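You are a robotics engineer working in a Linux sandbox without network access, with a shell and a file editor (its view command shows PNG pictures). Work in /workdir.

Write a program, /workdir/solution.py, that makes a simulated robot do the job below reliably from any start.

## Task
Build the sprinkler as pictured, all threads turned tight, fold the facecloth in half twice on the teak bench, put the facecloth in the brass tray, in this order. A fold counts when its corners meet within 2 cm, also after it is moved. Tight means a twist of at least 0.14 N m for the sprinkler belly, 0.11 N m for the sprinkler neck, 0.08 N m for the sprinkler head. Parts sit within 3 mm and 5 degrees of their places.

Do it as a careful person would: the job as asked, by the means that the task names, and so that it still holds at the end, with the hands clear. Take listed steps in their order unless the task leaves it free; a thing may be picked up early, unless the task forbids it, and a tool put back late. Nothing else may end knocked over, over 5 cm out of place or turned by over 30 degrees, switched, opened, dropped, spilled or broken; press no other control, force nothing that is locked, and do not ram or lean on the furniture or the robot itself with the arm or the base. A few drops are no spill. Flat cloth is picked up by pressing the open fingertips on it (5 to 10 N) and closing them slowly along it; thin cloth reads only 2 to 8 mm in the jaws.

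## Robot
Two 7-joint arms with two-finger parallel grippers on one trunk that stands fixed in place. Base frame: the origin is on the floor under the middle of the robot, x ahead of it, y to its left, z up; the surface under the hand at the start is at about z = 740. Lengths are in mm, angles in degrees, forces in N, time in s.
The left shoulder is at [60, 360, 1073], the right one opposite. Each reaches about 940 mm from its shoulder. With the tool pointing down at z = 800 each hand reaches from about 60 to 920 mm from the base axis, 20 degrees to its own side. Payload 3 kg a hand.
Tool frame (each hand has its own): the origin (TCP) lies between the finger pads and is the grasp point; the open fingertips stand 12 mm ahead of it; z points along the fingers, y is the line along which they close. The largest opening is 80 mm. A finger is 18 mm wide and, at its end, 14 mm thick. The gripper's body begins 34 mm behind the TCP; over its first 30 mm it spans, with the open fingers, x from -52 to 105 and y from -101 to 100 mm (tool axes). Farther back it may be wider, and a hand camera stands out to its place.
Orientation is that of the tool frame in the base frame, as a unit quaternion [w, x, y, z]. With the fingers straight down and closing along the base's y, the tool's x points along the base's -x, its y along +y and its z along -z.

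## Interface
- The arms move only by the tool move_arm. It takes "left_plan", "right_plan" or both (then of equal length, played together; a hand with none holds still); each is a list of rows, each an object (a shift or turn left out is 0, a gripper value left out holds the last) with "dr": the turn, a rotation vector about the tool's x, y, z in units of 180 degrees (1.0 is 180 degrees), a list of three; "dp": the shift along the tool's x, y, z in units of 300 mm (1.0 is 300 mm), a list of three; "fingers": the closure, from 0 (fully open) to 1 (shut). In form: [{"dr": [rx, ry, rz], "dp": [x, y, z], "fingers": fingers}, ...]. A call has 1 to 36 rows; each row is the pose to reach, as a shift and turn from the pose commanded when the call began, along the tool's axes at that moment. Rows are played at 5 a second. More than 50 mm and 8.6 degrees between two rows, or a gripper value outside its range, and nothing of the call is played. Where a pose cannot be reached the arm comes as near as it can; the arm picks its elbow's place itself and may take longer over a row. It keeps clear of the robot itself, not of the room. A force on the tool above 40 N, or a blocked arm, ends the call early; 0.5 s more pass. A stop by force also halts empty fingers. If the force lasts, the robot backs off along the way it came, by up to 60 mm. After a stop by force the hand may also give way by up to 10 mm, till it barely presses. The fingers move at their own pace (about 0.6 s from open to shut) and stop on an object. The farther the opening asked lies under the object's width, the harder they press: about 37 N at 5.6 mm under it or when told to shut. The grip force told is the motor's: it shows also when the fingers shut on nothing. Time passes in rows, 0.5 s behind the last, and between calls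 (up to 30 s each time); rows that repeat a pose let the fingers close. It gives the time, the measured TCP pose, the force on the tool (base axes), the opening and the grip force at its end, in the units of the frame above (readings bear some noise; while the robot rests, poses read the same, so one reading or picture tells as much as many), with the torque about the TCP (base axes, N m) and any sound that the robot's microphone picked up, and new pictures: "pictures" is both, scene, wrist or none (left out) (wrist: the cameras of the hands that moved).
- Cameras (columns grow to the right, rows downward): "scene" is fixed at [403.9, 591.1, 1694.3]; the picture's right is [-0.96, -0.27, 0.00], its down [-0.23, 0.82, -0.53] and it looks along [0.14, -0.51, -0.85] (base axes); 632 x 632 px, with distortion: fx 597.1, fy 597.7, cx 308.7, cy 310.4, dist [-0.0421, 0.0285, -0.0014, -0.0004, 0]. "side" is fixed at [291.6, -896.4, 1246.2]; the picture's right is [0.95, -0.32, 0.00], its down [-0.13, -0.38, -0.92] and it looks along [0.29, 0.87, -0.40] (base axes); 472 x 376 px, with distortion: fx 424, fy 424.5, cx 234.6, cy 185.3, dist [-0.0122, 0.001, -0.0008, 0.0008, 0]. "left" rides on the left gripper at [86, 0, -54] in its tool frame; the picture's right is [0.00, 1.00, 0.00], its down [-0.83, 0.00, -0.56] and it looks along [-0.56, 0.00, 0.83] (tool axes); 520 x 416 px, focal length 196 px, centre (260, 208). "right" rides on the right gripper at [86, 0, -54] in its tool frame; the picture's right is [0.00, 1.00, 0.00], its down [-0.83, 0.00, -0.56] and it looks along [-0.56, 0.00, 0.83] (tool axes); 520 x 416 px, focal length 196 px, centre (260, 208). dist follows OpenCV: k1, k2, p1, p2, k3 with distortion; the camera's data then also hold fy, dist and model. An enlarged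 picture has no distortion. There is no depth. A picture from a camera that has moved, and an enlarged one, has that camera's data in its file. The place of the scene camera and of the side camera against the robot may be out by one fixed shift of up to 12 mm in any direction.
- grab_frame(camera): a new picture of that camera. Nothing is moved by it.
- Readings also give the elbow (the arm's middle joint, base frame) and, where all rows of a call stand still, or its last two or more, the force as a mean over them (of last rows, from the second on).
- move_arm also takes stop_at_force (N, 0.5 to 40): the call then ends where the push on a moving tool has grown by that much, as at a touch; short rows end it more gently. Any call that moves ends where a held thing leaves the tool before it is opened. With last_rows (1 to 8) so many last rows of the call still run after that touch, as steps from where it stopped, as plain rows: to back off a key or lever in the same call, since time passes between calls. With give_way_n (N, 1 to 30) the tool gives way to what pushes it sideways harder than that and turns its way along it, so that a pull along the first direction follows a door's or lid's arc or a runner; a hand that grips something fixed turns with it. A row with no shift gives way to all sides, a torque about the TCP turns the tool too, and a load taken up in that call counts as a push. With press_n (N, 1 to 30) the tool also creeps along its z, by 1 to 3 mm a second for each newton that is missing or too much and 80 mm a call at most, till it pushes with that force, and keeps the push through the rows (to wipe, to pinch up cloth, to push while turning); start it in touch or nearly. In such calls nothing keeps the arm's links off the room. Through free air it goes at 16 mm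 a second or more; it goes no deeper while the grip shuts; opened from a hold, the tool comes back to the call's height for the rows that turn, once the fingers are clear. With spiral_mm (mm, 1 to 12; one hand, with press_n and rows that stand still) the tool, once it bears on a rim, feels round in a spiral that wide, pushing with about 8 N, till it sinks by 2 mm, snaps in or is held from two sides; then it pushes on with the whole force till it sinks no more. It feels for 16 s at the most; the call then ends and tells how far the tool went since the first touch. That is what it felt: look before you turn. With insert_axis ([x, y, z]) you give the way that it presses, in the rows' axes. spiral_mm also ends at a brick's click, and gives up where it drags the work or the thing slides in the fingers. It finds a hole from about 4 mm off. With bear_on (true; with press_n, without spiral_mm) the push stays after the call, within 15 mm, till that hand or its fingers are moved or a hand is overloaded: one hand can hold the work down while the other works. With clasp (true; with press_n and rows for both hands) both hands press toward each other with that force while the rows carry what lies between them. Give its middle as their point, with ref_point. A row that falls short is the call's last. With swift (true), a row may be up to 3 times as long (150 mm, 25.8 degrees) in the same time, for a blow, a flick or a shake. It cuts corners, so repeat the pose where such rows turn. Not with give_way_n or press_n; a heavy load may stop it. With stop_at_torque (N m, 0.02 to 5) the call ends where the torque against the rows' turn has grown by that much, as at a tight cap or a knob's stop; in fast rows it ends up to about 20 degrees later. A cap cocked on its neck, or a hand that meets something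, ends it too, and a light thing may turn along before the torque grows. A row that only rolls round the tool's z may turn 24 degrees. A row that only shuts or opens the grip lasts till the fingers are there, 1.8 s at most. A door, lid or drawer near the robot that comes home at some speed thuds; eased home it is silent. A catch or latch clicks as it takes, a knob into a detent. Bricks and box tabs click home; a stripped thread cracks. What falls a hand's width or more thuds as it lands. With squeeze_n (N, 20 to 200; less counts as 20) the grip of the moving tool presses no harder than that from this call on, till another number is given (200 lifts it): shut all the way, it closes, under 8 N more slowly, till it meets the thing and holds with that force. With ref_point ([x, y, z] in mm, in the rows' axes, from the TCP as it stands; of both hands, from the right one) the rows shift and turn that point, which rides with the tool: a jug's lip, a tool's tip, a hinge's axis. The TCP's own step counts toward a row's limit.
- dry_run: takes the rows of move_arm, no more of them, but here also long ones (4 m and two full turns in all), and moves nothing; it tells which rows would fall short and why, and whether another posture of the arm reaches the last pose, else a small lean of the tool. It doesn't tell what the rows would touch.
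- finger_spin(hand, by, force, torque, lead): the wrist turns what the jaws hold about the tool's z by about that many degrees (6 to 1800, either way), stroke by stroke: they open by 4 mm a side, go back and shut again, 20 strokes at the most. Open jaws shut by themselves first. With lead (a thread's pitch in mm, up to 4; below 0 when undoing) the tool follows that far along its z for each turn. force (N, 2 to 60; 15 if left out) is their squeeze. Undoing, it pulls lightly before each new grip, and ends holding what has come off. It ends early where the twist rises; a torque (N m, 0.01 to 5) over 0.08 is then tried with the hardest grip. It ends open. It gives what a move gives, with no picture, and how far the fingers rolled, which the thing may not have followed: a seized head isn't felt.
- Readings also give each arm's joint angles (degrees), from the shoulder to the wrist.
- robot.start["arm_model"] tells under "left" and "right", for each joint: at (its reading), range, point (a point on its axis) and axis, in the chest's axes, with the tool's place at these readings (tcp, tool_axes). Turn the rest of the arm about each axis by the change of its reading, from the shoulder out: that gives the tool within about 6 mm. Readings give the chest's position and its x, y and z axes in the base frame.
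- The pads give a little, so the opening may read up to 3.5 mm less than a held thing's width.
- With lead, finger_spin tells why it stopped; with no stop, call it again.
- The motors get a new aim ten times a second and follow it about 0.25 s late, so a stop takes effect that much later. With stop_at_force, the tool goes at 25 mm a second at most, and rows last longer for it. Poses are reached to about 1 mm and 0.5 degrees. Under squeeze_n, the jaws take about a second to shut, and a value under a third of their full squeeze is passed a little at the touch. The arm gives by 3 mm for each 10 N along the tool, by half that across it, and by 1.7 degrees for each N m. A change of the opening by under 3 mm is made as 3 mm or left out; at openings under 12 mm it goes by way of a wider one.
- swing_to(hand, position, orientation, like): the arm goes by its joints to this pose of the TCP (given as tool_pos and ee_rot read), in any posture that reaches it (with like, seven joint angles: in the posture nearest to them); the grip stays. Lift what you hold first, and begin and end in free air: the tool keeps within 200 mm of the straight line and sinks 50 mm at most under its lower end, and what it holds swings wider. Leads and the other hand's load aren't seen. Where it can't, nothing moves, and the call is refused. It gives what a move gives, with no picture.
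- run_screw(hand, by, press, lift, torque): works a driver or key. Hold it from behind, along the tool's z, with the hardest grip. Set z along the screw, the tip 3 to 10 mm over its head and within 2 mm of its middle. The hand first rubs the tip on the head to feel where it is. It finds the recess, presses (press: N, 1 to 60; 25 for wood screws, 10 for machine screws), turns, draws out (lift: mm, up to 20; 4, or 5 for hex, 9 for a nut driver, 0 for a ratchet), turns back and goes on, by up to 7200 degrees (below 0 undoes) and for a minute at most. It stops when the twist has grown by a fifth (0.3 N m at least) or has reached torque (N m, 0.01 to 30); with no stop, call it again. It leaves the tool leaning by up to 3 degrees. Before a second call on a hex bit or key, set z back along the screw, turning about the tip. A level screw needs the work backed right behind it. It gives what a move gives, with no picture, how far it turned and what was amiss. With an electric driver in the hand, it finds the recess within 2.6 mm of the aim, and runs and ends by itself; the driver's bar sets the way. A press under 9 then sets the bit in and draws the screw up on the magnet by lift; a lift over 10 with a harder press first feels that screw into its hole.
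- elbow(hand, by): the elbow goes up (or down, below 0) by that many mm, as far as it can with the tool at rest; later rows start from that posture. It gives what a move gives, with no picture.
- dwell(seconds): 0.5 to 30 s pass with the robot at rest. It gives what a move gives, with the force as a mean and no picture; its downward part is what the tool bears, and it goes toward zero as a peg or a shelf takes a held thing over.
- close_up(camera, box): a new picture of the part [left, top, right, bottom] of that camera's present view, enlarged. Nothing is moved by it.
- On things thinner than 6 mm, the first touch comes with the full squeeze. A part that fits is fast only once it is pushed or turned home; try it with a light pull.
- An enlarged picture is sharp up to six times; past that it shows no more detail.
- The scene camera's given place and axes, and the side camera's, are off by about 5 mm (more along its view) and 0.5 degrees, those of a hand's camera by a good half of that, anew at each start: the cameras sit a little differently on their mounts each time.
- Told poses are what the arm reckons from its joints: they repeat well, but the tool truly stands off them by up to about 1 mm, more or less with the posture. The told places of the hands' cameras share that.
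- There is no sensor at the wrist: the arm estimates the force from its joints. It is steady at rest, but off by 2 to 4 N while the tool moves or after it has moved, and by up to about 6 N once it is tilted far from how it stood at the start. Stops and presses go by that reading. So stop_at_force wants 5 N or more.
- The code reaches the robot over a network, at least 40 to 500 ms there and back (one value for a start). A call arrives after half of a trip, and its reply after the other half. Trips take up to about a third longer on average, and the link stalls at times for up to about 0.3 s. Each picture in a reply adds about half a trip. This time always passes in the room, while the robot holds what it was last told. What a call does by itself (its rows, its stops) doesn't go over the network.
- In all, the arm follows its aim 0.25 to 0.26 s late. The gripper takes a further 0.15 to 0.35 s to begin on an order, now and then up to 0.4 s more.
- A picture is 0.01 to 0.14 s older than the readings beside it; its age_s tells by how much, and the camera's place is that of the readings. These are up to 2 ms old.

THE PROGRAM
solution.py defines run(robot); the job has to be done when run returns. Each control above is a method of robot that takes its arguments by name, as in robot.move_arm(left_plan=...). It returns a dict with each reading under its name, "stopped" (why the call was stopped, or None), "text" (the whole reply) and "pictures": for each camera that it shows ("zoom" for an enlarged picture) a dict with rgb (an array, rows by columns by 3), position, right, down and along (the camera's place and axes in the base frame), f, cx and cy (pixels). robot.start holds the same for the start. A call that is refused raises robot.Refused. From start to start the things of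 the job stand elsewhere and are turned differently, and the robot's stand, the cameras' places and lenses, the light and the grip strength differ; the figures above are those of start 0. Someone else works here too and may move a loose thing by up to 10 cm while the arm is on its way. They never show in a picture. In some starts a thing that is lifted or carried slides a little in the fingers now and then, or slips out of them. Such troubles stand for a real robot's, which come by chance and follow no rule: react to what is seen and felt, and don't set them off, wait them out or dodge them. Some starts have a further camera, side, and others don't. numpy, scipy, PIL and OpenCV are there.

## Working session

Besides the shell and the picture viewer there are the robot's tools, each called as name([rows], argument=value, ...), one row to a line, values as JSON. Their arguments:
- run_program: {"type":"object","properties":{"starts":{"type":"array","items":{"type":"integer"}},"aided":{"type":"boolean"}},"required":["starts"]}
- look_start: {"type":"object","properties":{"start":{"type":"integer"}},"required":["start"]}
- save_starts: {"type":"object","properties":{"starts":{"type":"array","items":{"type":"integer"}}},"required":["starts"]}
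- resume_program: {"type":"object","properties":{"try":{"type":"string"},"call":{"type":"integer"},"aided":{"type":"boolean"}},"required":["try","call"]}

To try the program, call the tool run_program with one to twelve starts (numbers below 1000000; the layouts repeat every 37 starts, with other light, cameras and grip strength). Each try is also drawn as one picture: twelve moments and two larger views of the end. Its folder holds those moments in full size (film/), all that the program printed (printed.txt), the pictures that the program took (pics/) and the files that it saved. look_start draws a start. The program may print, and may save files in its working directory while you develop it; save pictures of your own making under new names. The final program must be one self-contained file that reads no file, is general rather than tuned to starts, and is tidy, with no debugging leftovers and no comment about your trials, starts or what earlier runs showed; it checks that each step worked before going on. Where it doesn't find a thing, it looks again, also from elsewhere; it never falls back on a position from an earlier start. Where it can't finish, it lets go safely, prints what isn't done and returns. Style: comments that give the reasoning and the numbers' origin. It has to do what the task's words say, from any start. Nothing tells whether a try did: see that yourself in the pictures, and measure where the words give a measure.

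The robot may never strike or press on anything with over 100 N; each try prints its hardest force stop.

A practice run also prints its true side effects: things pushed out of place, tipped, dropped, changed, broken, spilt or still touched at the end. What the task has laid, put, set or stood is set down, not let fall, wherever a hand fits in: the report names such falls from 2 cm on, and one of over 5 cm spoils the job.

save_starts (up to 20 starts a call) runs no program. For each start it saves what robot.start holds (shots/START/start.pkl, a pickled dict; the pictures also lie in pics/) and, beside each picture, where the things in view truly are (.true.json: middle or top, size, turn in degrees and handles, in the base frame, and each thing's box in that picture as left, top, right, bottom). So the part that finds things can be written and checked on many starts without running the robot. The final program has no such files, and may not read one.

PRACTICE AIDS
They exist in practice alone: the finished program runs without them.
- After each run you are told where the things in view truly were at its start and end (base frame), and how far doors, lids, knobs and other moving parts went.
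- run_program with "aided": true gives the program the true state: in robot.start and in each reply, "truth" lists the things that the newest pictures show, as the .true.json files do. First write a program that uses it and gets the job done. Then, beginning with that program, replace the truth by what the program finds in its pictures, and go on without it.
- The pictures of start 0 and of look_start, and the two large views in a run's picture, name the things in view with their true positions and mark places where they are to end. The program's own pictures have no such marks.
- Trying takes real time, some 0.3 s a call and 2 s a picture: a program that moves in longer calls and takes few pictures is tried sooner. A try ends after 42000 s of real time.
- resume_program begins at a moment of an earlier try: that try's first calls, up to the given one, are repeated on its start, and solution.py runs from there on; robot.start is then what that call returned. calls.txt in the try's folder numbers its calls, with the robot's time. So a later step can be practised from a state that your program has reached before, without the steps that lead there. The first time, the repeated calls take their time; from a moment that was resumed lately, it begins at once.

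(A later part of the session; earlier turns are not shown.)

```bash
cd /workdir && wc -l src/*.py && ls tools && ls | head -80
```

```text
    94 src/00_head.py
    64 src/08_chain.py
   147 src/10_arms.py
   116 src/20_view.py
   190 src/30_shapes.py
    79 src/35_fit.py
   160 src/40_bench.py
   110 src/45_search.py
   137 src/50_room.py
   163 src/55_scout.py
   165 src/60_plan.py
   263 src/65_build.py
   107 src/70_cloth.py
   547 src/75_fold.py
    32 src/90_run.py
  2374 total
bundle.py
carrylog.py
crop.py
droptest.py
ed.py
env.py
ev1.py
f10.py
f11.py
f2.py
f3.py
f4.py
f5.py
f6.py
f7.py
f8.py
f9.py
final.py
folds.py
g1.py
h1.py
h2.py
h3.py
h4.py
h5.py
h6.py
h7.py
h8.py
hang.py
ik1.py
ik2.py
k1.py
lay.py
lg.sh
m.py
mk24.sh
montage.py
mv.py
odd.py
ortho.py
p.py
pieces.py
pinchlog.py
pinchtab.py
plantest.py
prof.py
reach.py
refine.py
sc.py
seq.py
stops.py
survall.py
survtest.py
t1.py
t2.py
t25.py
t3.py
t4.py
t5.py
t6.py
tr.py
truth.py
base.py
dev.py
e1.py
e10.py
e11.py
e12.py
e13.py
e14.py
e15.py
e16.py
e2.py
e20.py
e21.py
e22.py
e23.py
e24.py
e25.py
e26.py
e27.py
e28.py
e29.py
e3.py
e4.py
e5.py
e6.py
e7.py
e8.py
e9.py
ec.py
ef.py
eg.py
kin.py
mk.sh
old
old_70_cloth_037.txt
old_75_fold_035.txt
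old_75_fold_037.txt
old_75_fold_040.txt
old_75_fold_041.txt
old_75_fold_050.txt
pics
runs
shots
solution.py
src
start0
tools
v
```

```bash
cd /workdir && cat src/75_fold.py
```

```text
# ---------------------------------------------------------------- folding the facecloth
# Every pinch is made at a corner that lies flat on the bench. Drawn along by one corner, the cloth
# trails the opposite one. Spread between those two and laid down, it shows the other two. Spread
# by a long edge and laid down, it has the other long edge straight; taken up by that, it is laid
# down again and folded back on itself. The right hand alone makes the second fold.
PARK = {hand: pose_at(SHOULDER[hand] + [530, 0, 20]) for hand in HANDS}
STRIP_YAW, TRAIL_YAW = -20.0, -35.0  # slanted, so that the right arm reaches past the left hand
REACH = (350.0, 770.0)  # from shoulder to wrist, with 30 mm to spare at the elbow's two ends
# A pinch: the jaws' opening, how far in from the edge it is made, its tilt and push, and the
# widths that the jaws then read. The inner finger stands on the cloth; the tilt brings the outer
# one down beside it, where it pushes the edges of all layers up. With both fingers on the cloth
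# and close together, only the top layer is gathered.
Pinch = namedtuple('Pinch', 'opening inset tilt push least most')
TOPMOST = Pinch(40, 0, 0, 7, 1.5, 30)
LOOSE = Pinch(50, 21, 3, 8, 3.3, 28)
SINGLE = Pinch(44, 18, 3, 8, 3.3, 9)
FROM_CORNER = 14.0  # along the edge; the 18 mm finger then stands fully on the cloth
NEAR_FINGER, FAR_FINGER = 1, -1  # of the right hand, as it stands across the folded cloth
ATTEMPTS = 16  # how limp cloth falls is partly chance, and a fresh start harms nothing


class Scoop:
    """A grasp of all layers at the end of the folded cloth that does not shift them on each other.

    The inner fingertip stands still on the pile. The outer finger slides along the bench and turns
    the end up against it; to keep that finger down, the hand tilts as the jaws begin to close.
    """
    ACROSS = 24.0  # from the open edge: the nearer to the corners, the better they stay together

    def __init__(self, layers, opening, push, least, most):
        self.push = push
        self.least, self.most = least, most  # what the jaws then read
        self.pile = 4 * layers + 0.5  # a layer is about 4 mm thick under a finger
        self.inset = opening - 5  # of the inner fingertip; the outer one starts beside the edge
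        self.openings = np.linspace(opening, self.pile + 0.5, int((opening - self.pile - 0.5) / 3.5) + 1)
        self.tilts = np.degrees(np.arcsin(self.pile / (np.maximum(self.openings, 0.6 * opening) + 14)))

    def pose(self, edge, along, height, finger, step=-1, tilt=None):
        """The pose that has this fingertip there at a step of the closing, tilted as then or as given."""
        pose = pose_at((0, 0, 0), edge.yaw + 90, 0, finger * (self.tilts[step] if tilt is None else tilt))
        tip = axes_of(pose) @ [0, finger * self.openings[step] / 2, 12]
        return shifted(pose, edge.at(along, self.ACROSS, height) - tip)

    def poses(self, edge, along, height, finger, tilt=None):
        return np.array([self.pose(edge, along, height, finger, step, tilt) for step in range(len(self.openings))])


# A layer reads about 3.7 mm in the jaws, and up to half as much again if it is doubled there.
# A fingertip that is pushed away from the robot judders on the bench unless it bears lightly.
DOUBLE, FOURFOLD = Scoop(2, 50, 10, 5.5, 14), Scoop(4, 78, 4.5, 11, 24)
LOOKOUT = np.array([450.0, 400.0, 1090.0])  # from here the left camera sees over the sprinkler to the pad
ELBOW_OUT = [-79, 47, 92, 137, -60, 71, -18]  # a posture of the right arm, over the pad


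def leaned(hand, pose, least=0, level=False):
    """The pose, leant toward the shoulder, or away from it, as far as the arm needs to reach it.

    If the fingertips are to stay level with each other, it is leant about their line only.
    """
    away = heading(arm_heading(hand, pose) - pose[3])
    way = np.r_[0, 0, 0, 0, -np.sign(away[0]), 0] if level else np.r_[0, 0, 0, 0, -away[0], away[1]]
    leans = sorted(range(-20, 26 if level else 32, 2), key=lambda lean: abs(lean - least))
    leanings = [pose + lean * way for lean in leans]
    stretches = np.array([norm(backed(leaning, WRIST_BACK)[:3] - SHOULDER[hand]) for leaning in leanings])
    return leanings[np.abs(stretches - stretches.clip(*REACH)).argmin()]


class Folder:
    """Folds the facecloth twice between the tray and the bench's right end, and lays it in the tray."""

    def __init__(self, arms, eyes, room):
        self.arms, self.eyes, self.room = arms, eyes, room
        self.front, self.end = room.layout.front, room.layout.wall - BENCH_LENGTH
        self.calibrated = False
        self.attempt = 0
        self.free_corner = (np.zeros(3), np.inf)  # about where, and within what, a single corner lies
        self.hang = np.ones(2)  # how far the cloth hangs from each hand, as a share of what it should

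    def fold(self):
        """Returns whether the cloth lies folded in the tray. After a mishap it starts afresh."""
        for self.attempt in range(ATTEMPTS):
            try:
                self.put_in_tray(self.fold_across(self.fold_lengthwise(self.spread_out())))
                probe('done', (self, None))
                return True
            except Mishap as mishap:
                print(f'Facecloth: {mishap}.')
        return False

    def spread_out(self):
        """Gets the cloth from any state to hang from both hands by a long edge. Returns their span."""
        self.let_go()
        if not self.calibrated:
            self.calibrate()
        self.find_tray()
        for _ in range(3):
            if self.draw_out():
                break
        else:
            raise Mishap('no corner came free')
        self.take_diagonal()
        return self.take_long_edge()

    def holds(self, hand):
        return TOPMOST.least < self.arms.width(hand) < TOPMOST.most - 2

    def go(self, hand, pose, opening=None):
        travel(self.arms, self.room, hand, pose, opening)

    def calibrate(self):
        """Measures how the right camera sits on its hand, with the sprinkler as the mark."""
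        stack = self.room.parts['foot']
        spot = at_height(stack.centre + [-60, -260, 0], 1060)
        views = []
        for turn in (-25, 25):
            self.go('right', pose_at(spot, bearing(stack.centre - spot) + turn), WIDE_OPEN)
            views.append(self.eyes.closer('right', stack.envelope(18)))
        mount = np.zeros(6)
        align(views, stack, (0, 0, 0, 0), (12, 8, 6, 4, 3, 2, 1.5, 1, 0.7, 0.7), mount)
        log('  mount right', mount[:3], np.degrees(mount[3:]), edge_support(views, stack))
        if edge_support(views, stack) > SURE:  # else the told place, some 3 mm off, has to do
            self.eyes.mount['right'] = mount
        self.calibrated = True

    def pinch(self, hand, pose, inward, pinch):
        """Presses the open fingertips on the cloth and closes them. Returns whether they hold it.

        `pose` stands on the cloth's edge; `inward` is the bearing from there into the cloth.
        """
        arms, inward = self.arms, heading(inward)
        side = np.sign(axes_of(pose)[:, 1] @ inward)
        pose = at_height(pose, BENCH + 16) + np.r_[pinch.inset * inward, 0, 0, side * pinch.tilt]
        pose = leaned(hand, pose, level=True)
        # The tray is light: a finger that hooks its rim would drag it away.
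        tips = pose[:3] + np.linspace(-1, 1, 9)[:, None] * (pinch.opening / 2 + 14) * inward
        check(np.abs(self.room.layout.tray.outside(tips)).min() > 12, "it lies too near the tray's rim")
        arms.move(hand, at_height(pose, BENCH + 80), opening=pinch.opening)
        arms.feel(hand, shifted(pose, UP * pinch.opening / 2 * np.sin(np.radians(pinch.tilt))))
        arms.grip([hand], pinch.opening, press_n=pinch.push)
        for _ in range(3):  # a fold that shifts between the jaws ends the call early
            width = min(arms.width(hand), pinch.opening)
            openings = np.r_[np.linspace(width, 0, int(width / 5) + 1), [0] * 4]
            if arms.play({hand: [{'fingers': closure(opening)} for opening in openings]}, press_n=pinch.push):
                break
        log('  pinched', hand, pinch.opening, 'z', arms.pose(hand)[2] - BENCH, 'w', arms.width(hand), 'lean', pose[4])
        if pinch.least < arms.width(hand) < pinch.most:
            return True
        self.release([hand], pinch.opening)
        return False

    def release(self, hands, opening):
        """Opens the jaws slowly, and rises slowly till the cloth has slid off the fingers."""
        arms = self.arms
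        arms.open_slowly(hands, opening, 7)
        arms.glide({hand: [shifted(arms.pose(hand), UP * rise) for rise in (35, 110)] for hand in hands}, stride=15)

    def let_go(self):
        """Sets down what the hands hold, and parks the left one."""
        arms = self.arms
        self.hang[:] = 1
        holding = [hand for hand in HANDS if self.holds(hand)]
        if holding:
            arms.glide({hand: [at_height(arms.pose(hand), min(arms.pose(hand)[2], BENCH + 60))] for hand in holding},
                       stride=15)
            self.release(holding, 48)
        for hand, aside in (('right', -60), ('left', 60)):  # up and apart, as far as they get
            pose = shifted(arms.pose(hand), [0, aside * (arms.pose(hand)[2] < 1000), 0])
            arms.glide({hand: [leaned(hand, at_height(pose, max(pose[2], BENCH + 200)))]})
        self.park_left()

    def park_left(self):
        # Dodging the right arm, the left elbow may have sunk; drawn back so, it would meet the wall.
        self.arms.raise_elbow('left')
        self.go('left', PARK['left'], WIDE_OPEN)
        straighten(self.arms, self.room, 'left', 25)

    def strip_edge(self):
        """Where the open edge of the first fold is to lie: as far left as the tray lets it."""
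        start = np.array([max(self.front + 75, 395), 0, 0])  # nearer, the right arm is too bent
        edge = Edge(start, start + heading(STRIP_YAW))
        past = ((self.room.layout.tray.corners() - edge.start) @ edge.axes[1]).max() + 42
        start = edge.start + [0, past / edge.axes[1, 1], 0]
        return Edge(start, start + CLOTH_LONG * edge.axes[0])

    def trail_line(self):
        """The line that the cloth is drawn along: its sides then stay off the tray."""
        edge = self.strip_edge()
        start = edge.at(0, 45 + max(110 - self.room.layout.tray.outside(edge.at(0, 45)), 0))
        return Edge(start, start + 420 * heading(TRAIL_YAW))

    def corner_near(self, hand, spot, reach, ways):
        square = Oblong(spot, 0, (2 * reach + 80,) * 2)
        chart = Chart(spot - reach - 45, spot + reach + 45, 1.5)
        return find_corner(self.eyes.closer(hand, square.corners()), chart,
                           norm(chart.points(BENCH) - spot) < reach, ways)

    def take_corner(self, hand, corner, yaws):
        """Pinches a corner, closing square to one of its edges. Returns it, or None.

        Of the four yaws that do so, each try takes the one nearest to its entry in `yaws`.
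        """
        for wished in yaws:
            yaw = wished + (corner.way + 90 - wished) % 90 - 45
            self.arms.move(hand, leaned(hand, pose_at(corner.tip + UP * 100, yaw), level=True), opening=WIDE_OPEN)
            corner = self.corner_near(hand, corner.tip, 30, corner.way + np.arange(-21, 22, 3))
            probe('corner', corner)
            if corner.clear < 0.5:
                return None
            inward, along = sorted(corner.way + np.array([135, 225]), key=lambda way: abs(heading(way) @ heading(yaw)))
            yaw += (inward - yaw) % 180 - 90
            if self.pinch(hand, pose_at(corner.tip + FROM_CORNER * heading(along), yaw), inward, LOOSE):
                return corner
        return None

    def find_heap(self):
        """Looks at the cloth from above. Returns the picture, a chart, and on that the cloth and
        the places where the jaws can come down."""
        straighten(self.arms, self.room, 'right', 25)  # drawing the cloth out winds it up by much
        aside = heading(137 * self.attempt) * min(15 * self.attempt, 30)
        self.go('right', pose_at(np.array([self.front + 300, self.end + 230, 1100]) + aside, pitch=15), WIDE_OPEN)
        view = self.eyes.whole('right')
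        chart = Chart((self.front - 40, self.end - 150), (self.front + 640, self.end + 720), 1.5)
        points = chart.points(BENCH)
        heap = largest_patch(chart.draw([view], pink_measure, BENCH + 10) > 0.2)
        check(heap.sum() > 3000, 'the cloth was not seen')
        # The jaws must come down within reach, on the bench or in the tray, not astride its rim.
        out = norm(points - at_height(SHOULDER['right'], BENCH))
        level = np.abs(self.room.layout.tray.outside(points)) > 40
        return view, chart, heap, level & (points[..., 0] > self.front + 25) & (290 < out) & (out < 800)

    def pick_up(self):
        """Lifts the cloth by a corner, and returns that; or else by its top layer, so that it falls open."""
        view, chart, heap, level = self.find_heap()
        points = chart.points(BENCH)
        (spot, reach), self.free_corner = self.free_corner, (np.zeros(3), 0)
        if spot is None:  # the end that trailed
            spot = points[heap][(points[heap] @ heading(TRAIL_YAW)).argmin()]
        near_pink = ndimage.distance_transform_edt(~heap) * chart.step < 45  # the hem is not pink
        corner = find_corner(view, chart, level & near_pink & (norm(points - spot) < reach),
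                             range(-180, 180, 6), white=0.5 * np.isinf(reach))
        log('  heap', heap.sum(), corner.tip, corner.way, corner.clear, 'reach', reach)
        if corner.clear > 0.6:
            # With its camera outside the corner, the hand has its body over the least cloth.
            yaw = np.clip(wrap(corner.way + 180 - 45) + 45, -40, 130)
            self.go('right', leaned('right', pose_at(corner.tip + UP * 170, yaw)))
            corner = self.take_corner('right', corner, (yaw, yaw + 90 * np.sign(45.5 - yaw)))
        else:
            corner = None
        if not corner:
            self.take_top_layer(chart, heap, level)
        # Rising over the heap's middle takes the cloth up without dragging it about.
        pose = self.arms.pose('right')
        over = [leaned('right', pose_at(at_height((points[heap].mean(0) + pose[:3]) / 2, z), pose[3]))
                for z in (1000, 1180, 1260)]
        self.arms.move('right', *over, stride=25)
        return corner

    def take_top_layer(self, chart, heap, level):
        points, depth = chart.points(BENCH), ndimage.distance_transform_edt(heap) * level * chart.step
        check(depth.max() > 8, 'it lay out of reach')
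        # Held off its middle, the cloth hangs with one corner lower than the rest.
        inner = points[depth >= min(32, 0.8 * depth.max())]
        for k, opening in enumerate((40, 40, 50, 60)):
            spot = inner[(inner @ heading(TRAIL_YAW + 180 + 40 * ((self.attempt + k + 1) % 3 - 1))).argmax()]
< truncated lines 267-313 >
...        for hand, side, share in zip(HANDS, (-1, 1), self.hang):
                point = edge.at(edge.length / 2 + side * half, across, height * share)
                pose = pose_at(point, edge.yaw + 90 * (side + 1))
                # Held high, the left hand leans back to keep out of the right arm's way.
                ways[hand].append(leaned(hand, pose, 18 * (hand == 'left' and height > lean_above)))
        return ways

    def span(self):
        return norm((self.arms.pose('left') - self.arms.pose('right'))[:3])

    def carry_both(self, edge, span, *stations, stride=20, **options):
        self.arms.move_all(self.both(edge, span, *stations, **options), stride=stride)
        check(all(map(self.holds, HANDS)), 'it slipped from a hand')

    def take_long_edge(self):
        """Lays the cloth down from its diagonal, changes the right hand to the next corner and
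        spreads the long edge that this gives. Returns the hands' span."""
        arms, line = self.arms, self.trail_line()
        span = line.length  # the diagonal less the two pinches; on the bias the cloth stretches easily
        arms.move('left', leaned('left', shifted(arms.pose('left'), UP * 70), 10), stride=20)
        self.carry_both(line, span, (-40, 300), (-125, 280))
        # The two free corners hang 200 mm under the diagonal, each a third of the way from one end.
        self.carry_both(line, span, (-115, 235), (-50, 205), (35, 165), (100, 110), (110, 55), lean_above=0)
        self.release(['right'], 48)
        straighten(arms, self.room, 'right', 60)  # wound up, the arm would come to meet the left one
        arms.move('right', leaned('right', pose_at(line.at(255, -20, 170), 180)), opening=WIDE_OPEN)
        corner = self.corner_near('right', line.at(300, -60), 100, line.yaw + 80 + np.arange(-35, 36, 5))
        stripe = stripe_shown(self.eyes.whole('right'), corner)
        log('  third', (corner.tip - line.start) @ line.axes.T, corner.way - line.yaw - 80, corner.clear, 'stripe', stripe)
        probe('third', line)
        check(corner.clear > 0.6, 'no third corner was seen')
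        if stripe < 0.03:
            # The other half would hook over the edge. Hung by that half's corner, it falls the other way.
            self.free_corner = (line.at(120, -30), 90)
            raise Mishap('its halves fell the wrong way round')
        check(self.take_corner('right', corner, (165, 165, 120)), 'the pinches missed the third corner')
        arms.move('right', leaned('right', shifted(arms.pose('right'), UP * 80)), stride=20)
        edge = self.strip_edge()
        self.carry_both(edge, min(self.span(), 330), (40, 330))
        taut = not arms.glide(self.both(edge, 410, (40, 330)), stride=1.5, stop_at_force=6)
        log('  stretched', taut, self.span(), [arms.width(hand) for hand in HANDS])
        probe('stretched', edge)
        check(taut and self.span() > 320, 'the hands did not hold a long edge')
        return self.span() - 8

    def find_tail(self, least_clear=0.945, slack=12):
        """The trailing edge, or None if it is not straight; and how clear its two corners are.

        A corner that is tucked under is blunt, and it makes the edge shorter.
        """
        edge = self.strip_edge()
        near, far = [self.corner_near(hand, edge.at(along + 10, 25), 75, edge.yaw + way + np.arange(-30, 31, 3))
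                     for hand, along, way in (('left', 0, 135), ('right', CLOTH_LONG, 45))]
        tail, clear = Edge(near.tip, far.tip), np.array([near.clear, far.clear])
        log('  tail', (near.tip - edge.start) @ edge.axes.T, (far.tip - edge.start) @ edge.axes.T, tail.length,
            near.way - tail.yaw - 135, far.way - tail.yaw - 45, near.clear, far.clear, 'hang', self.hang)
        probe('tail', tail)
        return tail if clear.min() > least_clear and abs(tail.length - CLOTH_LONG) < slack else None, clear

    def lay_tail(self, span):
        """Draws the hanging cloth down to the right till its lower edge lies straight. Returns that."""
        edge = self.strip_edge()
        for _ in range(5):
            # Set down steeply, the edge would tuck under; so it touches at a slant and is drawn on.
            self.carry_both(edge, span, (-25, 305), (-25, 288), stride=15)
            drawn = 115 + 25 * (self.hang.min() < 1)  # a lower hand must go farther to draw as much
            self.carry_both(edge, span, (0, 268), (60, 246), (drawn, 205), (drawn + 15, 130), stride=25)
            tail, clear = self.find_tail()
            if tail:
                return tail
            check(clear.max() > 0.65, 'it hung in a tangle')
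            self.carry_both(edge, span, (80, 230), (20, 305))
            # Where the jaws have gathered more cloth, the corner hangs higher and touches too late.
            self.hang[clear.argmin()] -= 0.11
        raise Mishap('its edge did not come to lie straight')

    def change_edges(self, span):
        """Lets the held edge go and takes the cloth up by the straight one. Returns the new span."""
        arms, edge = self.arms, self.strip_edge()
        # Let go this far out, the upper part falls clear of the edge.
        self.carry_both(edge, span, (195, 100), (200, 55))
        self.release(HANDS, SINGLE.opening)
        self.hang[:] = 1
        arms.raise_elbow('right')  # sunk inward, it would bar the left hand's way up
        for _ in range(4):
            arms.move_all(self.both(edge, CLOTH_LONG - 2 * FROM_CORNER, (90, 160)))
            tail = self.find_tail(0.9, 15)[0]
            check(tail, 'its edge did not stay straight')
            span = tail.length - 2 * FROM_CORNER
            arms.move_all(self.both(tail, span, (0, 100)))
            if self.pinch('left', pose_at(tail.at(FROM_CORNER, 0), tail.yaw), tail.yaw - 90, SINGLE):
                if self.pinch('right', pose_at(tail.at(FROM_CORNER + span, 0), tail.yaw + 180), tail.yaw - 90, SINGLE):
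                    self.carry_both(tail, span - 2, (45, 60), (70, 200), (15, 305))
                    return span - 2
                self.release(['left'], SINGLE.opening)
        raise Mishap('the pinches missed its corners')

    def fold_lengthwise(self, span):
        """Lays one long edge on the other. Returns the lower one."""
        self.lay_tail(span)
        for _ in range(4):  # only pinches made on a straight edge hold the cloth truly enough
            span = self.change_edges(span)
            tail = self.lay_tail(span)
            if self.hang.min() == 1 and abs(tail.yaw - STRIP_YAW) < 2.5:
                break
        else:
            raise Mishap('it did not hang evenly')
        # Let go slack and just over the lower layer, the pinched rim flips out beyond the jaws, by
        # 24 mm at the left hand and 41 mm at the right. In the second fold the upper layer has the
        # shorter way round, by pi times the layers' distance; half of that is put at the near end.
        aim = Edge(tail.at(-10.5, 24), tail.at(tail.length - 10.5, 41))
        self.carry_both(aim, span - 8, (25, 65), (0, 38), (0, 26), stride=10)
        probe('laid', tail)
        self.release(HANDS, SINGLE.opening)
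        self.arms.move('left', leaned('left', pose_at(tail.at(FROM_CORNER, -170, 280), tail.yaw), 10))
        self.park_left()
        return tail

    def inspect(self, edge, layers, floor=0.0, wider=15):
        """Looks straight down on the folded cloth. Returns its open edge, if the layers match.

        `wider` is how much too wide it may be at its near end, where the four corners come to lie.
        """
        length, width = 2 * CLOTH_LONG / layers, CLOTH_SHORT / 2
        over = edge.at(length / 4 + 100, width / 2, 190)
        self.arms.move('right', pose_at(over, edge.yaw + 90, 10), opening=WIDE_OPEN)
        view = self.eyes.closer('right', edge.at([-40, length + 40], [[-40], [width + 40]]).reshape(-1, 3))
        corners = measure_piece(view, edge, length, width, floor + layers * CLOTH_THICK)
        lengths, widths = corners[[1, 3], 0] - corners[[0, 2], 0], corners[2:, 1] - corners[:2, 1]
        # A layer that lies off its place makes the outline longer or wider by about as much.
        check(np.abs(lengths - length).max() < 20 and np.abs(widths - width).max() < 15 and widths[0] < width + wider,
              'its layers did not match')
        return Edge(edge.at(*corners[0]), edge.at(*corners[1]))

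    def scoop_up(self, scoop, edge, along, finger):
        """Scoops with the inner fingertip this far along an edge."""
        arms, poses = self.arms, scoop.poses(edge, along, scoop.pile, finger)
        arms.move('right', shifted(poses[0], UP * 60), opening=scoop.openings[0])
        arms.feel('right', shifted(poses[0], UP))
        for push in np.geomspace(scoop.push, 2, 3):  # if a judder stops the call, it goes on more lightly
            step = np.abs(scoop.openings - arms.width('right')).argmin()
            arms.grip(['right'], scoop.openings[step], press_n=push)
            poses[:, 2] += arms.pose('right')[2] - poses[step, 2]
            rows = arms.rows('right', np.vstack([poses[step], poses[step:], poses[[-1] * 4]]))
            # The jaws are slower than the arm, so their orders run a row ahead.
            openings = np.r_[scoop.openings[step + 1:], scoop.pile - 3.5, scoop.pile - 7.5, [0] * 4]
            rows = [{**row, 'fingers': closure(opening)} for row, opening in zip(rows, openings)]
            if arms.play({'right': rows}, press_n=push):
                break
        log('  pinched right', scoop.openings[0], 'z', poses[0][2] - BENCH, arms.pose('right')[2] - poses[-1][2], 'w', arms.width('right'), 'q6', arms.joints('right')[5])
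        probe('scooped', edge)
        if not scoop.least < arms.width('right') < scoop.most:
            self.let_down(scoop, scoop.poses(edge, along, scoop.pile + 5, finger))
            raise Mishap('the scoop missed a layer')

    def let_down(self, scoop, poses):
        """Goes through the poses of a scoop backward, which lays the end flat again, and rises."""
        arms, poses = self.arms, poses[::-1]
        arms.move('right', poses[0], stride=12)
        rows = arms.rows('right', np.vstack([poses[:1], poses, poses[-1:]]))
        openings = np.r_[scoop.openings[-2::-1], [scoop.openings[0]] * 3]
        arms.play({'right': [{**row, 'fingers': closure(opening)} for row, opening in zip(rows, openings)]})
        arms.move('right', shifted(poses[-1], UP * 35), pose_at(poses[-1][:3] + UP * 100, poses[-1][3]), stride=15)

    def fold_across(self, strip):
        """Lays the strip's far end on its near end. Returns the open edge of the pad."""
        outline = self.inspect(strip, 2)
        overhang = (strip.start - outline.at(outline.length, 0)) @ strip.axes[1]
        check(overhang < 14, 'its upper layer lay askew')
        self.arms.swing('right', ELBOW_OUT)
        self.scoop_up(DOUBLE, strip, strip.length - DOUBLE.inset, NEAR_FINGER)
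        # The end goes over in an arch, a little lower than would pull at the fold.
        self.arms.move('right', DOUBLE.pose(strip, strip.length - DOUBLE.inset - 15, 48, NEAR_FINGER),
                       DOUBLE.pose(strip, strip.length / 2, 138, FAR_FINGER, tilt=0), stride=12)
        probe('arch', strip)
        # What the upper layer overhangs at the far end is shared out between the two sides.
        pad = Edge(*strip.at([0, CLOTH_LONG / 2], 0.6 * overhang - 5))
        self.arms.move('right', DOUBLE.pose(pad, 62, 63, FAR_FINGER, tilt=0), stride=12)
        check(self.holds('right'), 'it slipped from the hand')
        # The jaws hold the last 32 mm, and open just over the four layers.
        self.let_down(DOUBLE, DOUBLE.poses(pad, 32, 22, FAR_FINGER, tilt=0))
        return self.inspect(pad, 4)

    def find_tray(self):
        layout = self.room.layout
        self.go('right', pose_at(at_height(layout.tray.centre, 1060) + [0, -80, 0], 70), WIDE_OPEN)
        layout.tray = find_tray([self.eyes.whole('right')])
        probe('tray', layout.tray)
        return layout.tray

    def put_in_tray(self, pad):
        """Takes the pad by its open end, which keeps the corners together, and lays it in the tray."""
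        tray, floor, inset = self.find_tray(), TRAY_FLOOR - BENCH, FOURFOLD.inset
        self.go('left', pose_at(LOOKOUT, bearing(pad.start - LOOKOUT)), WIDE_OPEN)
        self.go('right', pose_at(pad.at(150, 70, 190), pad.yaw + 90))
        # This near the shoulder the forearm would line up with the fingers, and the wrist lose a joint.
        self.arms.swing('right', ELBOW_OUT)
        log('  swung', self.arms.joints('right'), self.arms.pose('right'))
        pad = self.inspect(pad, 4)
        self.scoop_up(FOURFOLD, pad, inset, FAR_FINGER)

        def carry(edge, *stations, stride):
            self.arms.move('right', *[FOURFOLD.pose(edge, *station, FAR_FINGER) for station in stations], stride=stride)
            check(self.holds('right'), 'it slipped from the hand')

        # The far corner hangs 180 mm under the jaws; the pad is peeled off and laid on at a slant.
        carry(pad, (inset + 12, 55), (130, 137), stride=12)
        # The jaws' width does not tell if the lowest layer was missed; it would still lie there.
        view = self.eyes.closer('left', pad.at([-80, 150], [[-50], [110]]).reshape(-1, 3))
        left = sample(np.float32(cloth_measure(view)), view.project(pad.at(*np.mgrid[30:75, 10:36], CLOTH_THICK))) > 0
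        log('  left behind', left.mean())
        probe('lifted', pad)
        check(left.mean() < 0.25, 'the scoop missed the lowest layer')
        carry(pad, (163, 182), (183, 222), stride=12)
        start = tray.centre + np.array([-pad.length, CLOTH_SHORT / 2]) / 2 @ tray.axes
        # Held off its middle, the pad hangs askew, and lands turned to the left by 9 degrees.
        line = Edge(start, start + heading(tray.yaw - 9))
        carry(line, (233, 242), (233, 212), stride=25)
        carry(line, (223, 182), (173, 142), stride=15)
        carry(line, (inset + 40, floor + 75), stride=12)
        # Tilted the other way, the jaws let the lowest layer fall open before it touches the floor.
        self.let_down(FOURFOLD, FOURFOLD.poses(line, inset + 5, floor + FOURFOLD.pile + 14, FAR_FINGER, -22))
        pad = self.inspect(Edge(start, start + tray.axes[0]), 4, floor)
        self.pat_corners(pad, floor)
        pad = self.inspect(pad, 4, floor, wider=7.5)
        outline = pad.at([0, pad.length], [[0], [CLOTH_SHORT / 2]])
        check(self.find_tray().outside(outline).max() < -5, "it lay on the tray's rim")

    def pat_corners(self, pad, floor):
        """Presses the corners down with the shut fingers: the jaws have left them curled up."""
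        arms, pose = self.arms, pose_at(pad.at(FROM_CORNER, FROM_CORNER, floor + 70), pad.yaw + 90)
        arms.move('right', pose, opening=0)
        arms.feel('right', at_height(pose, BENCH + floor + FOURFOLD.pile + 10), stride=4)
        arms.grip(['right'], 0, press_n=6)
        arms.move('right', pose, stride=10)
```

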